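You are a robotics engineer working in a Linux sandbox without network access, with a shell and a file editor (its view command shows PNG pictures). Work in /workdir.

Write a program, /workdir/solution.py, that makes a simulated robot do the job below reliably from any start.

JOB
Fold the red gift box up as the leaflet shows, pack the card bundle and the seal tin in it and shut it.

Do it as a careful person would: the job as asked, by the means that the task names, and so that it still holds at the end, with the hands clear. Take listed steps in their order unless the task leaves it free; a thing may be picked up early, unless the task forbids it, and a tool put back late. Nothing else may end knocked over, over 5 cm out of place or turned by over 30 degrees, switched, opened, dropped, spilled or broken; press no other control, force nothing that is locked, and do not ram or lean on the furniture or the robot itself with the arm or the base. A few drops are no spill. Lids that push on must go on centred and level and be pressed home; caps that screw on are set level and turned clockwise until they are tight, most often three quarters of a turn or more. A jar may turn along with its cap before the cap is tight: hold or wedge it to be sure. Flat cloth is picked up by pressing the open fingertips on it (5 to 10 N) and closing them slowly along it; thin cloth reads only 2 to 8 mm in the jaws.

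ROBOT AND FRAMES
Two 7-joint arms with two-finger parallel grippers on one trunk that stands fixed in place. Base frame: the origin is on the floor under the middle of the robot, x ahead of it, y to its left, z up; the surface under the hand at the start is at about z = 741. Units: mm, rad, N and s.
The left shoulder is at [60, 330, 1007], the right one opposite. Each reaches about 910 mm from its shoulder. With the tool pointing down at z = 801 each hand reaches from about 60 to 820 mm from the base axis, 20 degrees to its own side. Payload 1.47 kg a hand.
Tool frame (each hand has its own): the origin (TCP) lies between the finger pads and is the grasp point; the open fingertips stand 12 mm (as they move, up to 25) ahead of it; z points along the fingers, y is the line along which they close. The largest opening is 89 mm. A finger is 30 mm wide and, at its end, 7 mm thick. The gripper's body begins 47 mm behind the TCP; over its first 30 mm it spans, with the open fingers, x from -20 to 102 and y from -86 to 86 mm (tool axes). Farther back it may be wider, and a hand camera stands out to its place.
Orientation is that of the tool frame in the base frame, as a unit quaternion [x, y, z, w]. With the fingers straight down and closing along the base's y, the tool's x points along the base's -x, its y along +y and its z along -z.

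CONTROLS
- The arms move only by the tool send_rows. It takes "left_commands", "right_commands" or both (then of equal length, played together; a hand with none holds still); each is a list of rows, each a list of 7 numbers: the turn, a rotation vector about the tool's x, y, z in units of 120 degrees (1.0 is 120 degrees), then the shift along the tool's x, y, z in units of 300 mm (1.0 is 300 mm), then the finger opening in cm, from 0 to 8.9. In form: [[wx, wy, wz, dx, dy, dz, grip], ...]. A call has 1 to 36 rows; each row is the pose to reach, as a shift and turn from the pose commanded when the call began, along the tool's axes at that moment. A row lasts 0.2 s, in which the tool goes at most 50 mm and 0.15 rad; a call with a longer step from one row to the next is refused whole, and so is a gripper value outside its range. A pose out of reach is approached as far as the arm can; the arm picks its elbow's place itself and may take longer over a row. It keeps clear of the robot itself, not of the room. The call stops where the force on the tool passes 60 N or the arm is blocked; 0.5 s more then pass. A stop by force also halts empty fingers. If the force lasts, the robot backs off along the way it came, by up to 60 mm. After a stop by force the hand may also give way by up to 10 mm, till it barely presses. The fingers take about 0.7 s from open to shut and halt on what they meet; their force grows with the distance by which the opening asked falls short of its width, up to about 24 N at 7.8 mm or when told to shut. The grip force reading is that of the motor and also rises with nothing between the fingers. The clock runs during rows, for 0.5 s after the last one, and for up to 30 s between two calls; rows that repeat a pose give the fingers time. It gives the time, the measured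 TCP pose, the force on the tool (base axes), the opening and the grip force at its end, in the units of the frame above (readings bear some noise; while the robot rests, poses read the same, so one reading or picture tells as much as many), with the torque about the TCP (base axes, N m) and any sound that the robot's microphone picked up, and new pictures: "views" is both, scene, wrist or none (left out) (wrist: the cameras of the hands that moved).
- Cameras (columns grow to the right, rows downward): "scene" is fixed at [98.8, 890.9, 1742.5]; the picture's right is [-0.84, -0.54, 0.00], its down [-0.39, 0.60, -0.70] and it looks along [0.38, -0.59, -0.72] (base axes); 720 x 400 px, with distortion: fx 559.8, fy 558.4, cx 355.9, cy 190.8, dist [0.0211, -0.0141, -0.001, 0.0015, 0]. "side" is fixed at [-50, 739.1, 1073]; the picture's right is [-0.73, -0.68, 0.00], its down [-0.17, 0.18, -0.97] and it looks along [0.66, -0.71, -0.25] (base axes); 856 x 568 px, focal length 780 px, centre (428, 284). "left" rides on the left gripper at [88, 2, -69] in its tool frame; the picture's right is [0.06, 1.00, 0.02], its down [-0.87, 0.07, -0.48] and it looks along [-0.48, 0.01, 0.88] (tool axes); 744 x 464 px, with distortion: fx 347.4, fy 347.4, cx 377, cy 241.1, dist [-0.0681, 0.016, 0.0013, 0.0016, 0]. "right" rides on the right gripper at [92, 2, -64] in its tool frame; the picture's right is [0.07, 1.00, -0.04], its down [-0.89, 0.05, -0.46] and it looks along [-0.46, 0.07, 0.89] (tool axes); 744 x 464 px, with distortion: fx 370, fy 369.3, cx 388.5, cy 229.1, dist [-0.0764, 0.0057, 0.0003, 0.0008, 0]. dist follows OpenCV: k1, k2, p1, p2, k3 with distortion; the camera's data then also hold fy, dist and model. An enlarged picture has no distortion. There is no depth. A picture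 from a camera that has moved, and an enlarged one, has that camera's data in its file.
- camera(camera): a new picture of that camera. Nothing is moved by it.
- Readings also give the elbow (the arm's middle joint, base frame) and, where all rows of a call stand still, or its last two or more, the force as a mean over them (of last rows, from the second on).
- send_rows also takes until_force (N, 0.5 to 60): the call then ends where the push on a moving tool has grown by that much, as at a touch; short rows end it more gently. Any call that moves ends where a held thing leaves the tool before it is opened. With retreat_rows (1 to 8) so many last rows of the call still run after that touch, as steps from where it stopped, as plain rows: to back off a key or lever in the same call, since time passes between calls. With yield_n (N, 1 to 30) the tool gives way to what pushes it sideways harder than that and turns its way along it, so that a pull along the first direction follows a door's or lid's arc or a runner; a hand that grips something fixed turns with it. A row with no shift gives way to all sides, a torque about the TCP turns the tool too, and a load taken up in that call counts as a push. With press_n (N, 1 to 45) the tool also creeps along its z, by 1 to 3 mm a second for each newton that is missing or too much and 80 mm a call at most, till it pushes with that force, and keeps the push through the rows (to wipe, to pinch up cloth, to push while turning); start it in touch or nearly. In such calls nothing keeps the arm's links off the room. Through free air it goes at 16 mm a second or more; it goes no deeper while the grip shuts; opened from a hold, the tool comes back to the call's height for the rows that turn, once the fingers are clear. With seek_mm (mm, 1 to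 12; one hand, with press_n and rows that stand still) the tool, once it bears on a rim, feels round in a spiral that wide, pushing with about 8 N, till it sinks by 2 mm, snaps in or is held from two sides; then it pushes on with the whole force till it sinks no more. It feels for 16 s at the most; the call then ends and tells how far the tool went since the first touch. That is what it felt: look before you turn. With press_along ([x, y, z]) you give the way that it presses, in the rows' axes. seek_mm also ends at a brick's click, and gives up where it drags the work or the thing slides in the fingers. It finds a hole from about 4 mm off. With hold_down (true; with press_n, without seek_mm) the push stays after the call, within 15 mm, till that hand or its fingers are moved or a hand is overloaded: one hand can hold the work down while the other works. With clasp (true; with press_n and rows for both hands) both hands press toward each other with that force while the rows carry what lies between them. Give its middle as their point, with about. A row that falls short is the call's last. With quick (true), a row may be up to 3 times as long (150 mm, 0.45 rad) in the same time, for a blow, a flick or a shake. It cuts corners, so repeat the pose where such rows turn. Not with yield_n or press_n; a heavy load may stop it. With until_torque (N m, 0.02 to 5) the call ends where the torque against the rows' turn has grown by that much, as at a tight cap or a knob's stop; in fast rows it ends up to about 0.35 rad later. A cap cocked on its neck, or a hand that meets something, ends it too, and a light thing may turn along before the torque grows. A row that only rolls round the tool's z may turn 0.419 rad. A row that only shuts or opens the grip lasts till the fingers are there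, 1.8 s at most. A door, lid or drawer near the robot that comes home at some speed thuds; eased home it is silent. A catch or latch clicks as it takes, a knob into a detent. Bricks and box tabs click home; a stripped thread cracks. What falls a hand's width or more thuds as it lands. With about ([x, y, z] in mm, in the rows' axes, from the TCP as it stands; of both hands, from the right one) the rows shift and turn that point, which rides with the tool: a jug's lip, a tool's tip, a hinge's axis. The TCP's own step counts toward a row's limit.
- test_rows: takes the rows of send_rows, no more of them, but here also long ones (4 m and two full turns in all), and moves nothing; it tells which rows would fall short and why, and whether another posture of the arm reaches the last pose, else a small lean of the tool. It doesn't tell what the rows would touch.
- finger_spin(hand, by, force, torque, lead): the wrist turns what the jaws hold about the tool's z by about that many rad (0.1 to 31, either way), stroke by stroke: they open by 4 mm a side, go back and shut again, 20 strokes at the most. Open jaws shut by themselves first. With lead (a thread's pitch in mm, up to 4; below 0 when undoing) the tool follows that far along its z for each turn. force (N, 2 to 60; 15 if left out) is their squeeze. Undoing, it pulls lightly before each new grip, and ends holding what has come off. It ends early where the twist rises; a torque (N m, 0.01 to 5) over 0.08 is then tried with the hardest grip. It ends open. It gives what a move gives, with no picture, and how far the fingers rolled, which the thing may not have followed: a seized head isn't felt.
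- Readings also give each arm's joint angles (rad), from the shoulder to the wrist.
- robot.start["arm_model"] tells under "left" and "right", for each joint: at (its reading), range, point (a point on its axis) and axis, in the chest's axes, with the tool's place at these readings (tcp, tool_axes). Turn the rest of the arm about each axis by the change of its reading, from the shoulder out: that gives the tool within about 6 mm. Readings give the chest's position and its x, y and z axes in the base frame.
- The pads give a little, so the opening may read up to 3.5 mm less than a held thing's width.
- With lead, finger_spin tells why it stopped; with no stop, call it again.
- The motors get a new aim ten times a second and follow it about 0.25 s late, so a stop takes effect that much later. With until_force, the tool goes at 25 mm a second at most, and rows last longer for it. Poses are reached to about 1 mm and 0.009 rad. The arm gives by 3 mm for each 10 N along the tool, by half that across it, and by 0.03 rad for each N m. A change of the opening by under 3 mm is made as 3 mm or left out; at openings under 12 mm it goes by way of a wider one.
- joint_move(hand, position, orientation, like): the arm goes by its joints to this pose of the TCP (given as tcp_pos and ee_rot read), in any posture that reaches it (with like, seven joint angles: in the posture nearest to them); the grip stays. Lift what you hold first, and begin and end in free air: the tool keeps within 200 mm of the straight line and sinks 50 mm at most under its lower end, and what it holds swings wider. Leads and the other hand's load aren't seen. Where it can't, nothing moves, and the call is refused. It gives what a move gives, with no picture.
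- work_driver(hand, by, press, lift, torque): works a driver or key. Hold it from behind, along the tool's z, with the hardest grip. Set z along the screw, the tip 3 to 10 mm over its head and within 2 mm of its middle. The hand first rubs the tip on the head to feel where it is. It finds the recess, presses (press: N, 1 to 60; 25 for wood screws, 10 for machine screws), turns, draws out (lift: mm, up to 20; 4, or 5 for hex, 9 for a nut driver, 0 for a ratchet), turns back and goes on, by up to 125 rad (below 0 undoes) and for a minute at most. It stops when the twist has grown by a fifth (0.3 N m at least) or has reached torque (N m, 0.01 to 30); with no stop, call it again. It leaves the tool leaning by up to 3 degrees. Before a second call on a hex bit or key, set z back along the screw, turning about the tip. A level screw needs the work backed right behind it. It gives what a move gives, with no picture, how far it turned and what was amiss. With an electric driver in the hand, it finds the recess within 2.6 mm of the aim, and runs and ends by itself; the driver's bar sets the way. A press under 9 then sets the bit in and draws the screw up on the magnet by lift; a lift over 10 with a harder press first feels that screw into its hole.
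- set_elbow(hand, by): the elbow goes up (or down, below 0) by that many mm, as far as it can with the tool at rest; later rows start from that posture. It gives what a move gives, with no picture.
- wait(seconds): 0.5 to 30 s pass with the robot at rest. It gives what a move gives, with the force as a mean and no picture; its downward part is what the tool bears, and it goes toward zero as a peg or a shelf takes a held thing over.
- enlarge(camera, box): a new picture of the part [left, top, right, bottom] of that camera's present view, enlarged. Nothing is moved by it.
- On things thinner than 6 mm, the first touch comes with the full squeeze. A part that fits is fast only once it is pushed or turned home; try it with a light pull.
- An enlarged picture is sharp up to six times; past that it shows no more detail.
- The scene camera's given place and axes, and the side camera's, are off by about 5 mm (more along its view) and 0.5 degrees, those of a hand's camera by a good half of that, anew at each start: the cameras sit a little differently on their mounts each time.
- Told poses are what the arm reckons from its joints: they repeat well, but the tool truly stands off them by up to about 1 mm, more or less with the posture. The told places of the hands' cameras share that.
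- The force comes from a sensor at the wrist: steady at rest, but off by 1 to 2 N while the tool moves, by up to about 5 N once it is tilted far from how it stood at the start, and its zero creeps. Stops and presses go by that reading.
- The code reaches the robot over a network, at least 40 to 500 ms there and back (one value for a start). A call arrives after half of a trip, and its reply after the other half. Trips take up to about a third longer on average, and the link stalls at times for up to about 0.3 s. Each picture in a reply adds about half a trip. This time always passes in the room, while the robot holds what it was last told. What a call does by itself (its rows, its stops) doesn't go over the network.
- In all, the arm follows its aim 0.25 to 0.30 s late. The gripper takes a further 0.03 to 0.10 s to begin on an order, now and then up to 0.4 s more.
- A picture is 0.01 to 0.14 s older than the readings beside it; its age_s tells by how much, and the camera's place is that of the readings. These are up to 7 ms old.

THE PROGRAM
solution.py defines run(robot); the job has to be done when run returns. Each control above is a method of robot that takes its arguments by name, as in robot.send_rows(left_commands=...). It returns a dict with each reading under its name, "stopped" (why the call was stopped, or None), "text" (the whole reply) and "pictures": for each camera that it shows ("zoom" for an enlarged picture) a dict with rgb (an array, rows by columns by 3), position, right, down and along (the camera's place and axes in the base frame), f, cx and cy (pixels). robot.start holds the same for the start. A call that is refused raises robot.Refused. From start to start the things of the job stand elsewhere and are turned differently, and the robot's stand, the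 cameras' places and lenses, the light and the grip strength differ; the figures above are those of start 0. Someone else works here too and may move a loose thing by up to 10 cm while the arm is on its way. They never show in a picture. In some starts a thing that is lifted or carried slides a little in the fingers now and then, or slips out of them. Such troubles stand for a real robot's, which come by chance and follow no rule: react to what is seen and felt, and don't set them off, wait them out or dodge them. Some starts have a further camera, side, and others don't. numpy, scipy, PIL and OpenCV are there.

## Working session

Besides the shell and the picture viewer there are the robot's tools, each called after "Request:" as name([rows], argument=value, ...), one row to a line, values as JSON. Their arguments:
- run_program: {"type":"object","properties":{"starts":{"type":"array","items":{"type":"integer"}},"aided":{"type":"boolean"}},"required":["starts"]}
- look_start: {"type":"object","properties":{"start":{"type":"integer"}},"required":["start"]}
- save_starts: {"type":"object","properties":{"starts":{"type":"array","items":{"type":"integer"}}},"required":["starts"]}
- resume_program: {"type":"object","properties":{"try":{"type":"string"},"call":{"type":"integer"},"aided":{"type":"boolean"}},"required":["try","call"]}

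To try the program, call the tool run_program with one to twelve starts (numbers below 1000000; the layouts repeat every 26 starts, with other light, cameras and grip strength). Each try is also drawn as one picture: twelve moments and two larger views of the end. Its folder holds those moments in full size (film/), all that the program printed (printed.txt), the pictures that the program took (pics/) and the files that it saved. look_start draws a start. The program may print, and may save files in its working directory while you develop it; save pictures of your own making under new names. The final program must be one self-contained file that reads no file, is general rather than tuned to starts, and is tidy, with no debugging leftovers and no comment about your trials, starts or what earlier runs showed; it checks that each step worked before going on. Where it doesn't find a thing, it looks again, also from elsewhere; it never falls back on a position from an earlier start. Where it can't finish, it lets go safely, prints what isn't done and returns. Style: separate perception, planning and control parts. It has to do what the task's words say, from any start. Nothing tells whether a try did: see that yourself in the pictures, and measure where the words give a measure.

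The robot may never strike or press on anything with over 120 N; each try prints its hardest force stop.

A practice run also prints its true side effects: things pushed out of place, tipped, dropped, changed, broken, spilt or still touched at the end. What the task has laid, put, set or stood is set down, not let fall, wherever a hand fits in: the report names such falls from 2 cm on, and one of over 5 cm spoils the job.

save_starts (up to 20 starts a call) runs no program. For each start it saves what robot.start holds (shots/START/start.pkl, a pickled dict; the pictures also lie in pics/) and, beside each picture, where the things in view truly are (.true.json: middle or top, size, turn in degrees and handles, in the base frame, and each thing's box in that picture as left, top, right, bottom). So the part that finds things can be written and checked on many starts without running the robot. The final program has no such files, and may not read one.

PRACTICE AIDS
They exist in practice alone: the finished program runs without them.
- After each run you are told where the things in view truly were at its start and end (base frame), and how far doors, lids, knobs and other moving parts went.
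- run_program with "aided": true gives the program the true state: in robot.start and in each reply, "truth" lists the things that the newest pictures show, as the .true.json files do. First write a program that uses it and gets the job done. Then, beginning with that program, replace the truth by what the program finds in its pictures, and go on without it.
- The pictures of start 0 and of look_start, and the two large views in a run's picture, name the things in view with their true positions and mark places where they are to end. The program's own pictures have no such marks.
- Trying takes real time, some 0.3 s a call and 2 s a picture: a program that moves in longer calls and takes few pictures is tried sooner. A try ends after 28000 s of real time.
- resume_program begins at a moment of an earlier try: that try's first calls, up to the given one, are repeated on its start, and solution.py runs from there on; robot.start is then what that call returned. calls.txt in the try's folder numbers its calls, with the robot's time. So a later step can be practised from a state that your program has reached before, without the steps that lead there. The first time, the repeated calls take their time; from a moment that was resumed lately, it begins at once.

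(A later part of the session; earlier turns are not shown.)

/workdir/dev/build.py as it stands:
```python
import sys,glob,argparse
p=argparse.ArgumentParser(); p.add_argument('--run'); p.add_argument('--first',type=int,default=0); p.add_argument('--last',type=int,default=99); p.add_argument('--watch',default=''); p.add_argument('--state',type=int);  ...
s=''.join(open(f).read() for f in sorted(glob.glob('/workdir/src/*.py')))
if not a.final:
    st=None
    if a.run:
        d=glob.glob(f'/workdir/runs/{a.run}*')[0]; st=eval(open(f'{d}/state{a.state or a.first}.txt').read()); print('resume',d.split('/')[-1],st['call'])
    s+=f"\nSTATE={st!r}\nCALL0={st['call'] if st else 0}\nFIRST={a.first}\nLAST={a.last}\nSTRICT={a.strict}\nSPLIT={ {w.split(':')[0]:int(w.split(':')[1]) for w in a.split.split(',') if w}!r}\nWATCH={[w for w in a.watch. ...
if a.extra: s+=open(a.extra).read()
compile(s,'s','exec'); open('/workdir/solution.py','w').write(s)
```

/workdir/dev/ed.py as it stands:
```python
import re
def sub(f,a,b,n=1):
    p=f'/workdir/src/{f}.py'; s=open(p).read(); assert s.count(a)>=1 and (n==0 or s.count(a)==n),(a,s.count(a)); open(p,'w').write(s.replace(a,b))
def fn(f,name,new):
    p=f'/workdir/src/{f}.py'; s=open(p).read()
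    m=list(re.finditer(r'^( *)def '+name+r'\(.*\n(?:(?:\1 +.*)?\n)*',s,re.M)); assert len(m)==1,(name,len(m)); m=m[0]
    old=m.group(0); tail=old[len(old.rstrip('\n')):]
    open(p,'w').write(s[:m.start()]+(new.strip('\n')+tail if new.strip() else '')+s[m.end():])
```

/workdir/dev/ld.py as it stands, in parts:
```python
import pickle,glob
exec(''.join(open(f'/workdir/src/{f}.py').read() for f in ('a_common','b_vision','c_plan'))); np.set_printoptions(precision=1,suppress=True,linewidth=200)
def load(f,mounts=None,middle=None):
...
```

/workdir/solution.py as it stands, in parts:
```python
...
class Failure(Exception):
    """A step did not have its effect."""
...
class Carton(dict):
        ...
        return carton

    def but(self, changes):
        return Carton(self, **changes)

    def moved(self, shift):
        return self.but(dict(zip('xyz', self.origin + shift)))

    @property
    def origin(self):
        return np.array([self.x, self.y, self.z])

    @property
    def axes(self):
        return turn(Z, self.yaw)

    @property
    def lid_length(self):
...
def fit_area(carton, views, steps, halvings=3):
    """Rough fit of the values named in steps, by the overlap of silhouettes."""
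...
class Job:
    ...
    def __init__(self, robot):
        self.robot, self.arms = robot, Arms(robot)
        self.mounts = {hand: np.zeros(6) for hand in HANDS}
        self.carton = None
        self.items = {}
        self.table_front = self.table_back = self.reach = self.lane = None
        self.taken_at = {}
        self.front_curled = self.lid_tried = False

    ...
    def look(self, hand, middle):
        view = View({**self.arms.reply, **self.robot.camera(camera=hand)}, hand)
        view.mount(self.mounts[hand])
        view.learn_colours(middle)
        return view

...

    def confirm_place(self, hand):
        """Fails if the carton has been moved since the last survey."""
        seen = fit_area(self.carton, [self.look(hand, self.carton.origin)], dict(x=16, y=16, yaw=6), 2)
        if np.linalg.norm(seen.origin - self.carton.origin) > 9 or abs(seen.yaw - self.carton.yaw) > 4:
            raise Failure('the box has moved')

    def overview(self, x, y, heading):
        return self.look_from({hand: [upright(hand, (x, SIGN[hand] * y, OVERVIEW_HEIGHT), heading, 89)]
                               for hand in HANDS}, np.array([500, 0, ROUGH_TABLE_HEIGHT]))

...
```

Request:
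resume_program(try="096_start1312", call=282, aided=true)

```text
start 1312: the program ran to its end; ended at 668 s after 4 calls; force stops 0; side effects: gift box front is still touched; gift box roll is still touched; gift box lid is still touched; picture: runs/100_start1312/film.png
truly, at the start (base frame, mm): red gift box middle [495.0, -60.0, 740.0], turned -73.0 degrees; card bundle middle [505.0, 219.0, 747.0], turned 116.0 degrees; red gift box inside top [496.0, -59.0, 742.0], turned -73.0 degrees; seal tin middle [523.0, -220.0, 747.0], turned -116.0 degrees; red gift box left side middle [467.0, 33.0, 740.0], turned to -0.0 degrees (shut 90.0, open 0.0); red gift box left back ear middle [547.0, 57.0, 740.0], turned to 0.0 degrees (shut 90.0, open 0.0); red gift box left front ear middle [385.0, 8.0, 740.0], turned to -0.0 degrees (shut 90.0, open 0.0); red gift box right front ear middle [441.0, -177.0, 740.0], turned to -0.0 degrees (shut 90.0, open 0.0); red gift box left lid wing middle [629.0, 71.0, 740.0], turned to 0.0 degrees (shut 90.0, open 0.0); red gift box wall top middle [389.0, -91.0, 740.0], turned to 0.0 degrees (shut 90.0, open 0.0); red gift box inner wall middle [365.0, -99.0, 740.0], turned to 0.0 degrees (shut 90.0, open 0.0); red gift box right side middle [523.0, -153.0, 740.0], turned to -0.0 degrees (shut 90.0, open 0.0); red gift box front wall middle [414.0, -84.0, 740.0], turned to -0.0 degrees (shut 90.0, open 0.0); red gift box back wall middle [576.0, -36.0, 740.0], turned to -0.0 degrees (shut 90.0, open 0.0); red gift box right back ear middle [603.0, -128.0, 740.0], turned to 0.0 degrees (shut 90.0, open 0.0); red gift box lid middle [652.0, -13.0, 740.0], turned to -0.0 degrees (shut 90.0, open 0.0)
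truly, at the end (base frame, mm): red gift box middle [434.0, 0.0, 741.0], turned -90.0 degrees; card bundle middle [438.0, 27.0, 751.0], turned -180.0 degrees; seal tin middle [439.0, -35.0, 752.0], turned 169.0 degrees; red gift box wall top middle [374.0, 0.0, 785.0], turned to 93.0 degrees (shut 90.0, open 0.0); red gift box front wall middle [371.0, 0.0, 763.0], turned to 89.4 degrees (shut 90.0, open 0.0); red gift box inner wall middle [378.0, 0.0, 763.0], turned to 86.1 degrees (shut 90.0, open 0.0); red gift box lid middle [453.0, -1.0, 827.0], turned to 44.3 degrees (shut 90.0, open 0.0); red gift box lid flap middle [395.0, 0.0, 863.0], turned to 55.7 degrees (shut 90.0, open 0.0); red gift box right front ear middle [374.0, -48.0, 763.0], turned to 89.5 degrees (shut 90.0, open 0.0); red gift box left front ear middle [375.0, 48.0, 763.0], turned to 89.5 degrees (shut 90.0, open 0.0); red gift box right lid wing middle [440.0, -71.0, 817.0], turned to 90.5 degrees (shut 90.0, open 0.0); red gift box left lid wing middle [441.0, 70.0, 817.0], turned to 90.3 degrees (shut 90.0, open 0.0); red gift box right side middle [433.0, -75.0, 764.0], turned to 89.7 degrees (shut 90.0, open 0.0); red gift box left side middle [434.0, 74.0, 764.0], turned to 89.7 degrees (shut 90.0, open 0.0); red gift box back wall middle [495.0, -1.0, 765.0], turned to 90.6 degrees (shut 90.0, open 0.0); red gift box right back ear middle [491.0, -51.0, 765.0], turned to 90.2 degrees (shut 90.0, open 0.0)
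truly, parts that move: red gift box left side turns from 90 (shut) to 0 (open) degrees: -0 at the start, -0 to 89.7 on the way, 89.7 at the end; red gift box left back ear turns from 90 (shut) to 0 (open) degrees: 0 at the start, 0 to 90.2 on the way, 90.2 at the end; red gift box left front ear turns from 90 (shut) to 0 (open) degrees: -0 at the start, -0 to 89.5 on the way, 89.5 at the end; red gift box right front ear turns from 90 (shut) to 0 (open) degrees: -0 at the start, -0 to 89.5 on the way, 89.5 at the end; red gift box left lid wing turns from 90 (shut) to 0 (open) degrees: 0 at the start, 0 to 90.3 on the way, 90.3 at the end; red gift box wall top turns from 90 (shut) to 0 (open) degrees: 0 at the start, 0 to 93 on the way, 93 at the end; red gift box inner wall turns from 90 (shut) to 0 (open) degrees: 0 at the start, 0 to 86.1 on the way, 86.1 at the end; red gift box right side turns from 90 (shut) to 0 (open) degrees: -0 at the start, -0 to 89.7 on the way, 89.7 at the end
END False shutting the lid
```

```bash
cd /workdir && d=$(ls -d runs/* | tail -1); echo $d; cut -c1-150 $d/log.txt | sed 's/box\[[^]]*\] //'
```

```text
runs/100_start1312
== 18 shutting the lid call 282 t 657.2 real 0
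approach off [ 2.1 -0.8  0.6] rim off [ 0.5  0.1 -0. ] [-0.1 -1.5 12.7]
  > 283 shut+6 l[  5.   -0.4 106.8] F[ 0.6 -0.8  0.9] w0
  # 285 err[1.2 0.1 0. ] tilt1 fw=89 wt=93 iw=86 bw=91 l=44 lf=56 ls=90 llw=90 lfe=90 rs=90 rlw=90 rfe=90 rbe=90
 EXC RuntimeError('done')
  # 286 err[ 1.2 -0.9  0. ] tilt1
END False shutting the lid t 666.7 real 18
```

```bash
cd /workdir && python - <<'E'
import sys; sys.path.insert(0,'dev')
from ed import *
fn('e_job','confirm_place','''
    def confirm_place(self, hand):
        """Fails if the carton seems to have been moved, unless a survey has just proved that doubt wrong."""
        seen = fit_area(self.carton, [self.look(hand, self.carton.origin)], dict(x=16, y=16, yaw=6), 2)
        doubted, self.doubted = self.doubted, None
        if seen.is_off(self.carton) and (doubted is None or doubted.is_off(self.carton)):
            self.doubted = self.carton
            raise Failure('the box has moved')
''')
sub('e_job','        self.carton = None\n','        self.carton = self.doubted = None\n')
sub('a_common','''    @property
    def origin(self):''','''    def is_off(self, other):
        return np.linalg.norm(self.origin - other.origin) > 9 or abs(self.yaw - other.yaw) > 4

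    @property
    def origin(self):''')
E
python dev/build.py --final; awk 'length>120' solution.py; cp -r src src_101; cp solution.py dev/solution_101.py; diff dev/solution_096.py solution.py
```

```text
83a84,86
>     def is_off(self, other):
>         return np.linalg.norm(self.origin - other.origin) > 9 or abs(self.yaw - other.yaw) > 4
> 
223c226
<         table = np.percentile(values, 35)
---
>         table = np.median(values[values < np.percentile(values, 15) + .3])
949c952
<         self.carton = None
---
>         self.carton = self.doubted = None
995c998
<         """Fails if the carton has been moved since the last survey."""
---
>         """Fails if the carton seems to have been moved, unless a survey has just proved that doubt wrong."""
997c1000,1002
<         if np.linalg.norm(seen.origin - self.carton.origin) > 9 or abs(seen.yaw - self.carton.yaw) > 4:
---
>         doubted, self.doubted = self.doubted, None
>         if seen.is_off(self.carton) and (doubted is None or doubted.is_off(self.carton)):
>             self.doubted = self.carton
```

Request:
run_program(starts=[1322,1560,1561,1565,1566,1582,1579,1581,1580,1563,1572,1583])

```text
start 1322: the program ran to its end; ended at 727 s after 299 calls; force stops 0; side effects: none; picture: runs/101_start1322/film.png
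truly, at the start (base frame, mm): red gift box middle [546.0, 18.0, 751.0], turned -93.0 degrees; card bundle middle [504.0, 251.0, 758.0], turned 132.0 degrees; red gift box inside top [548.0, 18.0, 753.0], turned -93.0 degrees; seal tin middle [531.0, -247.0, 759.0], turned -87.0 degrees; stamp cleaner bottle middle [529.0, -476.0, 862.0], turned 110.0 degrees; red gift box left front ear middle [457.0, 135.0, 751.0], turned to -0.0 degrees (shut 90.0, open 0.0); red gift box left side middle [552.0, 130.0, 751.0], turned to 0.0 degrees (shut 90.0, open 0.0); red gift box wall top middle [431.0, 24.0, 751.0], turned to -0.0 degrees (shut 90.0, open 0.0); red gift box inner wall middle [405.0, 25.0, 751.0], turned to -0.0 degrees (shut 90.0, open 0.0); red gift box front wall middle [457.0, 23.0, 751.0], turned to -0.0 degrees (shut 90.0, open 0.0); red gift box right back ear middle [630.0, -98.0, 751.0], turned to 0.0 degrees (shut 90.0, open 0.0); red gift box right side middle [541.0, -94.0, 751.0], turned to 0.0 degrees (shut 90.0, open 0.0); red gift box right front ear middle [446.0, -89.0, 751.0], turned to -0.0 degrees (shut 90.0, open 0.0); red gift box right lid wing middle [718.0, -91.0, 751.0], turned to 0.0 degrees (shut 90.0, open 0.0); red gift box left back ear middle [641.0, 126.0, 751.0], turned to 0.0 degrees (shut 90.0, open 0.0); red gift box back wall middle [636.0, 14.0, 751.0], turned to -0.0 degrees (shut 90.0, open 0.0)
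truly, at the end (base frame, mm): red gift box middle [460.0, 0.0, 751.0], turned -90.0 degrees; card bundle middle [463.0, 41.0, 761.0], turned 179.0 degrees; red gift box inside top [461.0, 0.0, 753.0], turned -90.0 degrees; seal tin middle [463.0, -36.0, 762.0], turned -163.0 degrees; red gift box right back ear middle [523.0, -64.0, 774.0], turned to 89.4 degrees (shut 90.0, open 0.0); red gift box left back ear middle [524.0, 63.0, 774.0], turned to 89.4 degrees (shut 90.0, open 0.0); red gift box back wall middle [527.0, -1.0, 774.0], turned to 87.2 degrees (shut 90.0, open 0.0); red gift box lid middle [467.0, 0.0, 796.0], turned to 93.4 degrees (shut 90.0, open 0.0); red gift box right lid wing middle [464.0, -85.0, 779.0], turned to 90.1 degrees (shut 90.0, open 0.0); red gift box left lid wing middle [465.0, 84.0, 779.0], turned to 90.6 degrees (shut 90.0, open 0.0); red gift box right side middle [459.0, -89.0, 774.0], turned to 89.7 degrees (shut 90.0, open 0.0); red gift box left side middle [460.0, 89.0, 774.0], turned to 89.7 degrees (shut 90.0, open 0.0); red gift box wall top middle [396.0, 0.0, 797.0], turned to 94.3 degrees (shut 90.0, open 0.0); red gift box right front ear middle [396.0, -57.0, 774.0], turned to 89.6 degrees (shut 90.0, open 0.0); red gift box left front ear middle [397.0, 58.0, 774.0], turned to 89.6 degrees (shut 90.0, open 0.0); red gift box lid flap middle [404.0, 0.0, 777.0], turned to 86.2 degrees (shut 90.0, open 0.0)
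truly, parts that move: red gift box left front ear turns from 90 (shut) to 0 (open) degrees: -0 at the start, -24.3 to 153.6 on the way, 89.6 at the end; red gift box left side turns from 90 (shut) to 0 (open) degrees: 0 at the start, 0 to 144.7 on the way, 89.7 at the end; red gift box wall top turns from 90 (shut) to 0 (open) degrees: -0 at the start, -0 to 97 on the way, 94.3 at the end; red gift box inner wall turns from 90 (shut) to 0 (open) degrees: -0 at the start, -0.1 to 108.3 on the way, 84.7 at the end; red gift box front wall turns from 90 (shut) to 0 (open) degrees: -0 at the start, -0 to 92.4 on the way, 89.4 at the end; red gift box right back ear turns from 90 (shut) to 0 (open) degrees: 0 at the start, -21 to 158.7 on the way, 89.4 at the end; red gift box right side turns from 90 (shut) to 0 (open) degrees: 0 at the start, 0 to 143.4 on the way, 89.7 at the end; red gift box right front ear turns from 90 (shut) to 0 (open) degrees: -0 at the start, -20.9 to 154.7 on the way, 89.6 at the end
The box is folded, packed and shut.

start 1560: the program ran to its end; ended at 665 s after 294 calls; force stops 0; side effects: none; picture: runs/101_start1560/film.png
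truly, at the start (base frame, mm): red gift box middle [456.0, 4.0, 743.0], turned -108.0 degrees; card bundle middle [396.0, 317.0, 749.0], turned -128.0 degrees; red gift box inside top [458.0, 4.0, 744.0], turned -108.0 degrees; seal tin middle [467.0, -189.0, 749.0], turned -96.0 degrees; red gift box right side middle [422.0, -102.0, 743.0], turned to 0.0 degrees (shut 90.0, open 0.0); red gift box right back ear middle [511.0, -131.0, 743.0], turned to 0.0 degrees (shut 90.0, open 0.0); red gift box right front ear middle [329.0, -72.0, 743.0], turned to -0.0 degrees (shut 90.0, open 0.0); red gift box left front ear middle [397.0, 141.0, 743.0], turned to -0.0 degrees (shut 90.0, open 0.0); red gift box back wall middle [546.0, -25.0, 743.0], turned to -0.0 degrees (shut 90.0, open 0.0); red gift box right lid wing middle [602.0, -149.0, 743.0], turned to 0.0 degrees (shut 90.0, open 0.0); red gift box left side middle [491.0, 111.0, 743.0], turned to 0.0 degrees (shut 90.0, open 0.0); red gift box front wall middle [367.0, 33.0, 743.0], turned to -0.0 degrees (shut 90.0, open 0.0); red gift box wall top middle [341.0, 42.0, 743.0], turned to -0.0 degrees (shut 90.0, open 0.0); red gift box lid middle [630.0, -52.0, 743.0], turned to 0.0 degrees (shut 90.0, open 0.0); red gift box inner wall middle [315.0, 50.0, 743.0], turned to 0.0 degrees (shut 90.0, open 0.0); red gift box left back ear middle [580.0, 82.0, 743.0], turned to 0.0 degrees (shut 90.0, open 0.0)
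truly, at the end (base frame, mm): red gift box middle [432.0, 13.0, 743.0], turned -90.0 degrees; card bundle middle [435.0, 53.0, 752.0], turned -180.0 degrees; red gift box inside top [434.0, 13.0, 744.0], turned -90.0 degrees; seal tin middle [438.0, -21.0, 752.0], turned -170.0 degrees; red gift box right back ear middle [499.0, -48.0, 767.0], turned to 89.4 degrees (shut 90.0, open 0.0); red gift box left back ear middle [499.0, 74.0, 767.0], turned to 89.4 degrees (shut 90.0, open 0.0); red gift box back wall middle [503.0, 13.0, 767.0], turned to 87.4 degrees (shut 90.0, open 0.0); red gift box lid middle [439.0, 13.0, 790.0], turned to 93.3 degrees (shut 90.0, open 0.0); red gift box right lid wing middle [436.0, -71.0, 772.0], turned to 89.6 degrees (shut 90.0, open 0.0); red gift box left lid wing middle [437.0, 97.0, 772.0], turned to 89.6 degrees (shut 90.0, open 0.0); red gift box right side middle [432.0, -75.0, 767.0], turned to 89.7 degrees (shut 90.0, open 0.0); red gift box left side middle [432.0, 101.0, 767.0], turned to 89.7 degrees (shut 90.0, open 0.0); red gift box wall top middle [365.0, 13.0, 790.0], turned to 92.9 degrees (shut 90.0, open 0.0); red gift box right front ear middle [365.0, -44.0, 767.0], turned to 89.6 degrees (shut 90.0, open 0.0); red gift box left front ear middle [365.0, 70.0, 767.0], turned to 89.6 degrees (shut 90.0, open 0.0); red gift box lid flap middle [373.0, 13.0, 769.0], turned to 86.3 degrees (shut 90.0, open 0.0)
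truly, parts that move: red gift box right side turns from 90 (shut) to 0 (open) degrees: 0 at the start, 0 to 145.9 on the way, 89.7 at the end; red gift box right back ear turns from 90 (shut) to 0 (open) degrees: 0 at the start, -27.6 to 157.7 on the way, 89.4 at the end; red gift box right front ear turns from 90 (shut) to 0 (open) degrees: -0 at the start, -27.6 to 153.9 on the way, 89.6 at the end; red gift box left front ear turns from 90 (shut) to 0 (open) degrees: -0 at the start, -27.9 to 155.5 on the way, 89.6 at the end; red gift box back wall turns from 90 (shut) to 0 (open) degrees: -0 at the start, -0.8 to 91.8 on the way, 87.4 at the end; red gift box right lid wing turns from 90 (shut) to 0 (open) degrees: 0 at the start, 0 to 154.2 on the way, 89.6 at the end; red gift box left side turns from 90 (shut) to 0 (open) degrees: 0 at the start, 0 to 146.4 on the way, 89.7 at the end; red gift box front wall turns from 90 (shut) to 0 (open) degrees: -0 at the start, -0 to 91.9 on the way, 89.4 at the end
The box is folded, packed and shut.

start 1561: the program ran to its end; ended at 659 s after 294 calls; force stops 0; side effects: none; picture: runs/101_start1561/film.png
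truly, at the start (base frame, mm): red gift box middle [486.0, -21.0, 738.0], turned -74.0 degrees; card bundle middle [534.0, 280.0, 744.0], turned 27.0 degrees; red gift box inside top [488.0, -20.0, 739.0], turned -74.0 degrees; seal tin middle [488.0, -236.0, 745.0], turned -62.0 degrees; red gift box right front ear middle [433.0, -151.0, 738.0], turned to -0.0 degrees (shut 90.0, open 0.0); red gift box right side middle [517.0, -128.0, 738.0], turned to 0.0 degrees (shut 90.0, open 0.0); red gift box right back ear middle [594.0, -105.0, 738.0], turned to 0.0 degrees (shut 90.0, open 0.0); red gift box front wall middle [408.0, -43.0, 738.0], turned to -0.0 degrees (shut 90.0, open 0.0); red gift box wall top middle [383.0, -50.0, 738.0], turned to -0.0 degrees (shut 90.0, open 0.0); red gift box inner wall middle [359.0, -57.0, 738.0], turned to -0.0 degrees (shut 90.0, open 0.0); red gift box left side middle [456.0, 86.0, 738.0], turned to 0.0 degrees (shut 90.0, open 0.0); red gift box right lid wing middle [668.0, -73.0, 738.0], turned to 0.0 degrees (shut 90.0, open 0.0); red gift box back wall middle [564.0, 1.0, 738.0], turned to -0.0 degrees (shut 90.0, open 0.0); red gift box left front ear middle [372.0, 62.0, 738.0], turned to -0.0 degrees (shut 90.0, open 0.0); red gift box left back ear middle [533.0, 108.0, 738.0], turned to 0.0 degrees (shut 90.0, open 0.0); stamp cleaner bottle middle [793.0, -374.0, 849.0], turned 44.0 degrees
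truly, at the end (base frame, mm): red gift box middle [434.0, -1.0, 738.0], turned -91.0 degrees; card bundle middle [441.0, 40.0, 747.0], turned -1.0 degrees; red gift box inside top [436.0, -1.0, 739.0], turned -91.0 degrees; seal tin middle [440.0, -35.0, 748.0], turned -138.0 degrees; red gift box right back ear middle [489.0, -65.0, 760.0], turned to 89.4 degrees (shut 90.0, open 0.0); red gift box left back ear middle [490.0, 61.0, 760.0], turned to 89.4 degrees (shut 90.0, open 0.0); red gift box back wall middle [494.0, -2.0, 760.0], turned to 87.3 degrees (shut 90.0, open 0.0); red gift box lid middle [441.0, -2.0, 782.0], turned to 93.8 degrees (shut 90.0, open 0.0); red gift box right lid wing middle [438.0, -85.0, 765.0], turned to 90.3 degrees (shut 90.0, open 0.0); red gift box left lid wing middle [440.0, 82.0, 765.0], turned to 90.7 degrees (shut 90.0, open 0.0); red gift box right side middle [433.0, -90.0, 760.0], turned to 89.7 degrees (shut 90.0, open 0.0); red gift box left side middle [435.0, 87.0, 760.0], turned to 89.7 degrees (shut 90.0, open 0.0); red gift box wall top middle [378.0, -1.0, 782.0], turned to 93.4 degrees (shut 90.0, open 0.0); red gift box right front ear middle [378.0, -58.0, 760.0], turned to 89.6 degrees (shut 90.0, open 0.0); red gift box left front ear middle [379.0, 56.0, 760.0], turned to 89.6 degrees (shut 90.0, open 0.0); red gift box lid flap middle [387.0, -1.0, 762.0], turned to 85.7 degrees (shut 90.0, open 0.0)
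truly, parts that move: red gift box right front ear turns from 90 (shut) to 0 (open) degrees: -0 at the start, -27.4 to 153.3 on the way, 89.6 at the end; red gift box right side turns from 90 (shut) to 0 (open) degrees: 0 at the start, 0 to 145.8 on the way, 89.7 at the end; red gift box right back ear turns from 90 (shut) to 0 (open) degrees: 0 at the start, -27.4 to 156.5 on the way, 89.4 at the end; red gift box front wall turns from 90 (shut) to 0 (open) degrees: -0 at the start, -0 to 92.1 on the way, 89.4 at the end; red gift box wall top turns from 90 (shut) to 0 (open) degrees: -0 at the start, -0 to 93.5 on the way, 93.4 at the end; red gift box inner wall turns from 90 (shut) to 0 (open) degrees: -0 at the start, -0.1 to 114.5 on the way, 85.7 at the end; red gift box left side turns from 90 (shut) to 0 (open) degrees: 0 at the start, 0 to 145.9 on the way, 89.7 at the end; red gift box right lid wing turns from 90 (shut) to 0 (open) degrees: 0 at the start, 0 to 155.3 on the way, 90.3 at the end
The box is folded, packed and shut.

start 1565: the program ran to its end; ended at 673 s after 291 calls; force stops 0; side effects: none; picture: runs/101_start1565/film.png
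truly, at the start (base frame, mm): red gift box middle [469.0, -49.0, 739.0], turned -85.0 degrees; card bundle middle [485.0, 241.0, 746.0], turned 91.0 degrees; red gift box inside top [471.0, -49.0, 741.0], turned -85.0 degrees; seal tin middle [458.0, -237.0, 746.0], turned -139.0 degrees; red gift box left lid wing middle [637.0, 69.0, 739.0], turned to 0.0 degrees (shut 90.0, open 0.0); red gift box left back ear middle [548.0, 72.0, 739.0], turned to 0.0 degrees (shut 90.0, open 0.0); red gift box right front ear middle [387.0, -171.0, 739.0], turned to -0.0 degrees (shut 90.0, open 0.0); red gift box right side middle [479.0, -163.0, 739.0], turned to -0.0 degrees (shut 90.0, open 0.0); stamp cleaner bottle middle [425.0, 435.0, 850.0], turned -105.0 degrees; red gift box left side middle [459.0, 65.0, 739.0], turned to -0.0 degrees (shut 90.0, open 0.0); red gift box front wall middle [380.0, -57.0, 739.0], turned to -0.0 degrees (shut 90.0, open 0.0); red gift box wall top middle [351.0, -60.0, 739.0], turned to -0.0 degrees (shut 90.0, open 0.0); red gift box right back ear middle [568.0, -155.0, 739.0], turned to 0.0 degrees (shut 90.0, open 0.0); red gift box inner wall middle [322.0, -62.0, 739.0], turned to -0.0 degrees (shut 90.0, open 0.0); red gift box lid middle [643.0, -34.0, 739.0], turned to -0.0 degrees (shut 90.0, open 0.0); red gift box back wall middle [559.0, -41.0, 739.0], turned to -0.0 degrees (shut 90.0, open 0.0)
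truly, at the end (base frame, mm): red gift box middle [433.0, 2.0, 739.0], turned -90.0 degrees; card bundle middle [439.0, 43.0, 749.0], turned 0.0 degrees; red gift box inside top [434.0, 2.0, 741.0], turned -90.0 degrees; seal tin middle [437.0, -32.0, 749.0], turned 146.0 degrees; red gift box left back ear middle [494.0, 61.0, 764.0], turned to 90.2 degrees (shut 90.0, open 0.0); red gift box right back ear middle [493.0, -58.0, 764.0], turned to 90.4 degrees (shut 90.0, open 0.0); red gift box back wall middle [498.0, 1.0, 765.0], turned to 87.6 degrees (shut 90.0, open 0.0); red gift box lid middle [440.0, 2.0, 791.0], turned to 92.4 degrees (shut 90.0, open 0.0); red gift box left lid wing middle [437.0, 86.0, 772.0], turned to 90.4 degrees (shut 90.0, open 0.0); red gift box right lid wing middle [436.0, -82.0, 772.0], turned to 90.3 degrees (shut 90.0, open 0.0); red gift box left side middle [433.0, 90.0, 765.0], turned to 91.3 degrees (shut 90.0, open 0.0); red gift box right side middle [432.0, -86.0, 765.0], turned to 91.4 degrees (shut 90.0, open 0.0); red gift box wall top middle [372.0, 2.0, 791.0], turned to 94.8 degrees (shut 90.0, open 0.0); red gift box lid flap middle [380.0, 2.0, 770.0], turned to 87.2 degrees (shut 90.0, open 0.0); red gift box left front ear middle [372.0, 59.0, 764.0], turned to 89.6 degrees (shut 90.0, open 0.0); red gift box right front ear middle [371.0, -54.0, 764.0], turned to 89.6 degrees (shut 90.0, open 0.0)
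truly, parts that move: red gift box left lid wing turns from 90 (shut) to 0 (open) degrees: 0 at the start, 0 to 155.2 on the way, 90.4 at the end; red gift box left back ear turns from 90 (shut) to 0 (open) degrees: 0 at the start, -28 to 159.5 on the way, 90.2 at the end; red gift box right front ear turns from 90 (shut) to 0 (open) degrees: -0 at the start, -27.9 to 161.4 on the way, 89.6 at the end; red gift box right side turns from 90 (shut) to 0 (open) degrees: -0 at the start, -0 to 146.5 on the way, 91.4 at the end; red gift box left side turns from 90 (shut) to 0 (open) degrees: -0 at the start, -0 to 146.8 on the way, 91.3 at the end; red gift box front wall turns from 90 (shut) to 0 (open) degrees: -0 at the start, -0 to 90.6 on the way, 89.5 at the end; red gift box wall top turns from 90 (shut) to 0 (open) degrees: -0 at the start, -0 to 98.2 on the way, 94.8 at the end; red gift box right back ear turns from 90 (shut) to 0 (open) degrees: 0 at the start, -27.9 to 163.2 on the way, 90.4 at the end
The box is folded, packed and shut.

start 1566: the program ran to its end; ended at 663 s after 294 calls; force stops 0; side effects: none; picture: runs/101_start1566/film.png
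truly, at the start (base frame, mm): red gift box middle [453.0, 1.0, 749.0], turned -100.0 degrees; card bundle middle [483.0, 199.0, 756.0], turned -112.0 degrees; red gift box inside top [455.0, 1.0, 750.0], turned -100.0 degrees; seal tin middle [469.0, -218.0, 755.0], turned -97.0 degrees; red gift box left side middle [472.0, 107.0, 749.0], turned to 0.0 degrees (shut 90.0, open 0.0); red gift box left front ear middle [381.0, 123.0, 749.0], turned to -0.0 degrees (shut 90.0, open 0.0); red gift box left back ear middle [558.0, 91.0, 749.0], turned to 0.0 degrees (shut 90.0, open 0.0); red gift box front wall middle [366.0, 17.0, 749.0], turned to -0.0 degrees (shut 90.0, open 0.0); red gift box wall top middle [341.0, 22.0, 749.0], turned to -0.0 degrees (shut 90.0, open 0.0); red gift box back wall middle [540.0, -14.0, 749.0], turned to -0.0 degrees (shut 90.0, open 0.0); red gift box left lid wing middle [641.0, 65.0, 749.0], turned to 0.0 degrees (shut 90.0, open 0.0); red gift box inner wall middle [317.0, 26.0, 749.0], turned to 0.0 degrees (shut 90.0, open 0.0); red gift box right side middle [434.0, -104.0, 749.0], turned to 0.0 degrees (shut 90.0, open 0.0); red gift box right front ear middle [342.0, -88.0, 749.0], turned to -0.0 degrees (shut 90.0, open 0.0); red gift box right back ear middle [520.0, -120.0, 749.0], turned to 0.0 degrees (shut 90.0, open 0.0); red gift box lid middle [622.0, -29.0, 749.0], turned to -0.0 degrees (shut 90.0, open 0.0)
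truly, at the end (base frame, mm): red gift box middle [434.0, -23.0, 749.0], turned -90.0 degrees; card bundle middle [442.0, 14.0, 759.0], turned -180.0 degrees; red gift box inside top [436.0, -23.0, 750.0], turned -90.0 degrees; seal tin middle [439.0, -58.0, 758.0], turned -172.0 degrees; red gift box right back ear middle [497.0, -83.0, 771.0], turned to 89.3 degrees (shut 90.0, open 0.0); red gift box left back ear middle [497.0, 37.0, 771.0], turned to 89.3 degrees (shut 90.0, open 0.0); red gift box back wall middle [501.0, -23.0, 771.0], turned to 87.2 degrees (shut 90.0, open 0.0); red gift box lid middle [441.0, -23.0, 792.0], turned to 93.5 degrees (shut 90.0, open 0.0); red gift box right lid wing middle [438.0, -103.0, 776.0], turned to 90.9 degrees (shut 90.0, open 0.0); red gift box left lid wing middle [439.0, 57.0, 776.0], turned to 92.3 degrees (shut 90.0, open 0.0); red gift box right side middle [434.0, -108.0, 771.0], turned to 89.7 degrees (shut 90.0, open 0.0); red gift box left side middle [435.0, 62.0, 771.0], turned to 89.7 degrees (shut 90.0, open 0.0); red gift box wall top middle [371.0, -23.0, 793.0], turned to 94.2 degrees (shut 90.0, open 0.0); red gift box right front ear middle [371.0, -77.0, 771.0], turned to 89.6 degrees (shut 90.0, open 0.0); red gift box left front ear middle [371.0, 32.0, 771.0], turned to 89.6 degrees (shut 90.0, open 0.0); red gift box lid flap middle [379.0, -23.0, 774.0], turned to 85.9 degrees (shut 90.0, open 0.0)
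truly, parts that move: red gift box left side turns from 90 (shut) to 0 (open) degrees: 0 at the start, 0 to 145 on the way, 89.7 at the end; red gift box left front ear turns from 90 (shut) to 0 (open) degrees: -0 at the start, -25.5 to 152.7 on the way, 89.6 at the end; red gift box left back ear turns from 90 (shut) to 0 (open) degrees: 0 at the start, -25.4 to 159.3 on the way, 89.3 at the end; red gift box front wall turns from 90 (shut) to 0 (open) degrees: -0 at the start, -0 to 92.1 on the way, 89.4 at the end; red gift box wall top turns from 90 (shut) to 0 (open) degrees: -0 at the start, -0 to 94.7 on the way, 94.2 at the end; red gift box back wall turns from 90 (shut) to 0 (open) degrees: -0 at the start, -0.5 to 91.1 on the way, 87.2 at the end; red gift box left lid wing turns from 90 (shut) to 0 (open) degrees: 0 at the start, 0 to 159.1 on the way, 92.3 at the end; red gift box inner wall turns from 90 (shut) to 0 (open) degrees: 0 at the start, -0.1 to 109.7 on the way, 84.8 at the end
The box is folded, packed and shut.

start 1582: the program ran to its end; ended at 734 s after 297 calls; force stops 0; side effects: none; picture: runs/101_start1582/film.png
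truly, at the start (base frame, mm): red gift box middle [546.0, 18.0, 751.0], turned -93.0 degrees; card bundle middle [504.0, 251.0, 758.0], turned 132.0 degrees; red gift box inside top [548.0, 18.0, 753.0], turned -93.0 degrees; seal tin middle [531.0, -247.0, 759.0], turned -87.0 degrees; red gift box right front ear middle [446.0, -89.0, 751.0], turned to -0.0 degrees (shut 90.0, open 0.0); red gift box left front ear middle [457.0, 135.0, 751.0], turned to -0.0 degrees (shut 90.0, open 0.0); red gift box right side middle [541.0, -94.0, 751.0], turned to 0.0 degrees (shut 90.0, open 0.0); red gift box inner wall middle [405.0, 25.0, 751.0], turned to -0.0 degrees (shut 90.0, open 0.0); red gift box wall top middle [431.0, 24.0, 751.0], turned to -0.0 degrees (shut 90.0, open 0.0); red gift box front wall middle [457.0, 23.0, 751.0], turned to -0.0 degrees (shut 90.0, open 0.0); stamp cleaner bottle middle [529.0, -476.0, 862.0], turned 110.0 degrees; red gift box left side middle [552.0, 130.0, 751.0], turned to 0.0 degrees (shut 90.0, open 0.0); red gift box right back ear middle [630.0, -98.0, 751.0], turned to 0.0 degrees (shut 90.0, open 0.0); red gift box back wall middle [636.0, 14.0, 751.0], turned to -0.0 degrees (shut 90.0, open 0.0); red gift box left back ear middle [641.0, 126.0, 751.0], turned to 0.0 degrees (shut 90.0, open 0.0); red gift box right lid wing middle [718.0, -91.0, 751.0], turned to 0.0 degrees (shut 90.0, open 0.0)
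truly, at the end (base frame, mm): red gift box middle [459.0, 1.0, 751.0], turned -90.0 degrees; card bundle middle [463.0, 43.0, 761.0], turned 180.0 degrees; red gift box inside top [461.0, 1.0, 753.0], turned -90.0 degrees; seal tin middle [464.0, -35.0, 762.0], turned -163.0 degrees; red gift box left back ear middle [523.0, 64.0, 774.0], turned to 89.4 degrees (shut 90.0, open 0.0); red gift box right back ear middle [522.0, -63.0, 774.0], turned to 89.4 degrees (shut 90.0, open 0.0); red gift box back wall middle [527.0, 0.0, 774.0], turned to 87.2 degrees (shut 90.0, open 0.0); red gift box lid middle [466.0, 1.0, 796.0], turned to 93.4 degrees (shut 90.0, open 0.0); red gift box right lid wing middle [464.0, -84.0, 779.0], turned to 89.4 degrees (shut 90.0, open 0.0); red gift box left lid wing middle [464.0, 85.0, 779.0], turned to 89.3 degrees (shut 90.0, open 0.0); red gift box right side middle [459.0, -89.0, 774.0], turned to 89.8 degrees (shut 90.0, open 0.0); red gift box left side middle [459.0, 90.0, 774.0], turned to 89.8 degrees (shut 90.0, open 0.0); red gift box wall top middle [396.0, 1.0, 797.0], turned to 94.5 degrees (shut 90.0, open 0.0); red gift box left front ear middle [396.0, 58.0, 774.0], turned to 89.6 degrees (shut 90.0, open 0.0); red gift box right front ear middle [396.0, -57.0, 774.0], turned to 89.6 degrees (shut 90.0, open 0.0); red gift box lid flap middle [404.0, 1.0, 777.0], turned to 86.2 degrees (shut 90.0, open 0.0)
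truly, parts that move: red gift box right front ear turns from 90 (shut) to 0 (open) degrees: -0 at the start, -20.4 to 154.2 on the way, 89.6 at the end; red gift box left front ear turns from 90 (shut) to 0 (open) degrees: -0 at the start, -20 to 153.9 on the way, 89.6 at the end; red gift box right side turns from 90 (shut) to 0 (open) degrees: 0 at the start, 0 to 143.2 on the way, 89.8 at the end; red gift box inner wall turns from 90 (shut) to 0 (open) degrees: -0 at the start, -0 to 108.6 on the way, 84.6 at the end; red gift box wall top turns from 90 (shut) to 0 (open) degrees: -0 at the start, -0 to 97.4 on the way, 94.5 at the end; red gift box front wall turns from 90 (shut) to 0 (open) degrees: -0 at the start, -0 to 92.5 on the way, 89.4 at the end; red gift box left side turns from 90 (shut) to 0 (open) degrees: 0 at the start, 0 to 143.1 on the way, 89.8 at the end; red gift box right back ear turns from 90 (shut) to 0 (open) degrees: 0 at the start, -20.4 to 157.6 on the way, 89.4 at the end
The box is folded, packed and shut.

start 1579: the program ran to its end; ended at 799 s after 319 calls; force stops 0; side effects: none; picture: runs/101_start1579/film.png
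truly, at the start (base frame, mm): red gift box middle [423.0, -67.0, 734.0], turned -89.0 degrees; card bundle middle [466.0, 162.0, 741.0], turned 50.0 degrees; red gift box inside top [425.0, -67.0, 736.0], turned -89.0 degrees; seal tin middle [386.0, -324.0, 741.0], turned -73.0 degrees; red gift box left side middle [420.0, 46.0, 734.0], turned to -0.0 degrees (shut 90.0, open 0.0); red gift box left back ear middle [515.0, 48.0, 734.0], turned to 0.0 degrees (shut 90.0, open 0.0); red gift box left front ear middle [324.0, 43.0, 734.0], turned to -0.0 degrees (shut 90.0, open 0.0); red gift box left lid wing middle [608.0, 39.0, 734.0], turned to 0.0 degrees (shut 90.0, open 0.0); red gift box right side middle [425.0, -180.0, 734.0], turned to -0.0 degrees (shut 90.0, open 0.0); red gift box back wall middle [518.0, -65.0, 734.0], turned to -0.0 degrees (shut 90.0, open 0.0); red gift box right front ear middle [329.0, -182.0, 734.0], turned to -0.0 degrees (shut 90.0, open 0.0); red gift box right back ear middle [520.0, -177.0, 734.0], turned to 0.0 degrees (shut 90.0, open 0.0); red gift box front wall middle [328.0, -69.0, 734.0], turned to -0.0 degrees (shut 90.0, open 0.0); stamp cleaner bottle middle [459.0, 421.0, 845.0], turned -2.0 degrees; red gift box wall top middle [299.0, -70.0, 734.0], turned to -0.0 degrees (shut 90.0, open 0.0); red gift box lid middle [607.0, -63.0, 734.0], turned to -0.0 degrees (shut 90.0, open 0.0)
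truly, at the end (base frame, mm): red gift box middle [432.0, -42.0, 734.0], turned -91.0 degrees; card bundle middle [435.0, -1.0, 744.0], turned -1.0 degrees; red gift box inside top [434.0, -42.0, 736.0], turned -91.0 degrees; seal tin middle [435.0, -77.0, 744.0], turned -149.0 degrees; red gift box right back ear middle [496.0, -101.0, 760.0], turned to 89.5 degrees (shut 90.0, open 0.0); red gift box left back ear middle [499.0, 15.0, 760.0], turned to 89.5 degrees (shut 90.0, open 0.0); red gift box back wall middle [502.0, -43.0, 760.0], turned to 87.5 degrees (shut 90.0, open 0.0); red gift box lid middle [439.0, -42.0, 786.0], turned to 92.6 degrees (shut 90.0, open 0.0); red gift box right lid wing middle [434.0, -124.0, 766.0], turned to 90.5 degrees (shut 90.0, open 0.0); red gift box left lid wing middle [438.0, 40.0, 766.0], turned to 90.3 degrees (shut 90.0, open 0.0); red gift box right side middle [430.0, -128.0, 760.0], turned to 90.6 degrees (shut 90.0, open 0.0); red gift box left side middle [434.0, 45.0, 760.0], turned to 90.9 degrees (shut 90.0, open 0.0); leaflet middle [826.0, -209.0, 866.0], turned -94.0 degrees; red gift box wall top middle [366.0, -40.0, 785.0], turned to 94.7 degrees (shut 90.0, open 0.0); red gift box lid flap middle [374.0, -40.0, 764.0], turned to 87.1 degrees (shut 90.0, open 0.0); red gift box right front ear middle [365.0, -96.0, 760.0], turned to 89.6 degrees (shut 90.0, open 0.0)
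truly, parts that move: red gift box left side turns from 90 (shut) to 0 (open) degrees: -0 at the start, -0 to 146.1 on the way, 90.9 at the end; red gift box left back ear turns from 90 (shut) to 0 (open) degrees: 0 at the start, -27.6 to 160.1 on the way, 89.5 at the end; red gift box left front ear turns from 90 (shut) to 0 (open) degrees: -0 at the start, -27.6 to 159.9 on the way, 89.6 at the end; red gift box left lid wing turns from 90 (shut) to 0 (open) degrees: 0 at the start, 0 to 154.8 on the way, 90.3 at the end; red gift box right side turns from 90 (shut) to 0 (open) degrees: -0 at the start, -0 to 146.6 on the way, 90.6 at the end; red gift box back wall turns from 90 (shut) to 0 (open) degrees: -0 at the start, -0.9 to 91.6 on the way, 87.5 at the end; red gift box right front ear turns from 90 (shut) to 0 (open) degrees: -0 at the start, -27.9 to 133.2 on the way, 89.6 at the end; red gift box right back ear turns from 90 (shut) to 0 (open) degrees: 0 at the start, -27.9 to 159.2 on the way, 89.5 at the end
The box is folded, packed and shut.

start 1581: the program ran to its end; ended at 641 s after 293 calls; force stops 0; side effects: none; picture: runs/101_start1581/film.png
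truly, at the start (base frame, mm): red gift box middle [368.0, -90.0, 743.0], turned -81.0 degrees; card bundle middle [373.0, 167.0, 750.0], turned 124.0 degrees; red gift box inside top [370.0, -90.0, 744.0], turned -81.0 degrees; seal tin middle [411.0, -312.0, 750.0], turned -117.0 degrees; red gift box right back ear middle [473.0, -174.0, 743.0], turned to 0.0 degrees (shut 90.0, open 0.0); red gift box right side middle [384.0, -188.0, 743.0], turned to -0.0 degrees (shut 90.0, open 0.0); red gift box right lid wing middle [559.0, -149.0, 743.0], turned to 0.0 degrees (shut 90.0, open 0.0); red gift box left side middle [352.0, 8.0, 743.0], turned to -0.0 degrees (shut 90.0, open 0.0); red gift box left back ear middle [441.0, 23.0, 743.0], turned to 0.0 degrees (shut 90.0, open 0.0); red gift box right front ear middle [294.0, -203.0, 743.0], turned to -0.0 degrees (shut 90.0, open 0.0); red gift box left front ear middle [262.0, -7.0, 743.0], turned to -0.0 degrees (shut 90.0, open 0.0); red gift box left lid wing middle [530.0, 26.0, 743.0], turned to 0.0 degrees (shut 90.0, open 0.0); red gift box back wall middle [458.0, -75.0, 743.0], turned to -0.0 degrees (shut 90.0, open 0.0); stamp cleaner bottle middle [846.0, -370.0, 853.0], turned -149.0 degrees; red gift box lid middle [542.0, -62.0, 743.0], turned to 0.0 degrees (shut 90.0, open 0.0); red gift box front wall middle [279.0, -105.0, 743.0], turned to -0.0 degrees (shut 90.0, open 0.0)
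truly, at the end (base frame, mm): red gift box middle [435.0, -45.0, 743.0], turned -90.0 degrees; card bundle middle [439.0, -15.0, 753.0], turned 180.0 degrees; red gift box inside top [437.0, -45.0, 744.0], turned -90.0 degrees; seal tin middle [439.0, -80.0, 753.0], turned 168.0 degrees; red gift box left back ear middle [499.0, 4.0, 766.0], turned to 89.4 degrees (shut 90.0, open 0.0); red gift box right back ear middle [499.0, -96.0, 766.0], turned to 89.4 degrees (shut 90.0, open 0.0); red gift box back wall middle [503.0, -46.0, 766.0], turned to 87.3 degrees (shut 90.0, open 0.0); red gift box lid middle [442.0, -45.0, 788.0], turned to 93.5 degrees (shut 90.0, open 0.0); red gift box right lid wing middle [439.0, -117.0, 771.0], turned to 89.3 degrees (shut 90.0, open 0.0); red gift box left lid wing middle [440.0, 27.0, 771.0], turned to 89.1 degrees (shut 90.0, open 0.0); red gift box right side middle [434.0, -122.0, 766.0], turned to 89.7 degrees (shut 90.0, open 0.0); red gift box left side middle [436.0, 31.0, 766.0], turned to 89.7 degrees (shut 90.0, open 0.0); leaflet middle [837.0, -42.0, 874.0], turned -97.0 degrees; red gift box wall top middle [371.0, -45.0, 789.0], turned to 94.3 degrees (shut 90.0, open 0.0); red gift box right front ear middle [371.0, -94.0, 766.0], turned to 89.6 degrees (shut 90.0, open 0.0); red gift box left front ear middle [371.0, 4.0, 766.0], turned to 89.6 degrees (shut 90.0, open 0.0)
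truly, parts that move: red gift box right back ear turns from 90 (shut) to 0 (open) degrees: 0 at the start, -26.5 to 161.7 on the way, 89.4 at the end; red gift box right side turns from 90 (shut) to 0 (open) degrees: -0 at the start, -0 to 145.5 on the way, 89.7 at the end; red gift box right lid wing turns from 90 (shut) to 0 (open) degrees: 0 at the start, 0 to 154.4 on the way, 89.3 at the end; red gift box left side turns from 90 (shut) to 0 (open) degrees: -0 at the start, -0 to 144.9 on the way, 89.7 at the end; red gift box left back ear turns from 90 (shut) to 0 (open) degrees: 0 at the start, -24.8 to 158.8 on the way, 89.4 at the end; red gift box right front ear turns from 90 (shut) to 0 (open) degrees: -0 at the start, -26.5 to 153 on the way, 89.6 at the end; red gift box left front ear turns from 90 (shut) to 0 (open) degrees: -0 at the start, -24.7 to 156.4 on the way, 89.6 at the end; red gift box left lid wing turns from 90 (shut) to 0 (open) degrees: 0 at the start, 0 to 154 on the way, 89.1 at the end
The box is folded, packed and shut.

start 1580: the program ran to its end; ended at 660 s after 293 calls; force stops 0; side effects: none; picture: runs/101_start1580/film.png
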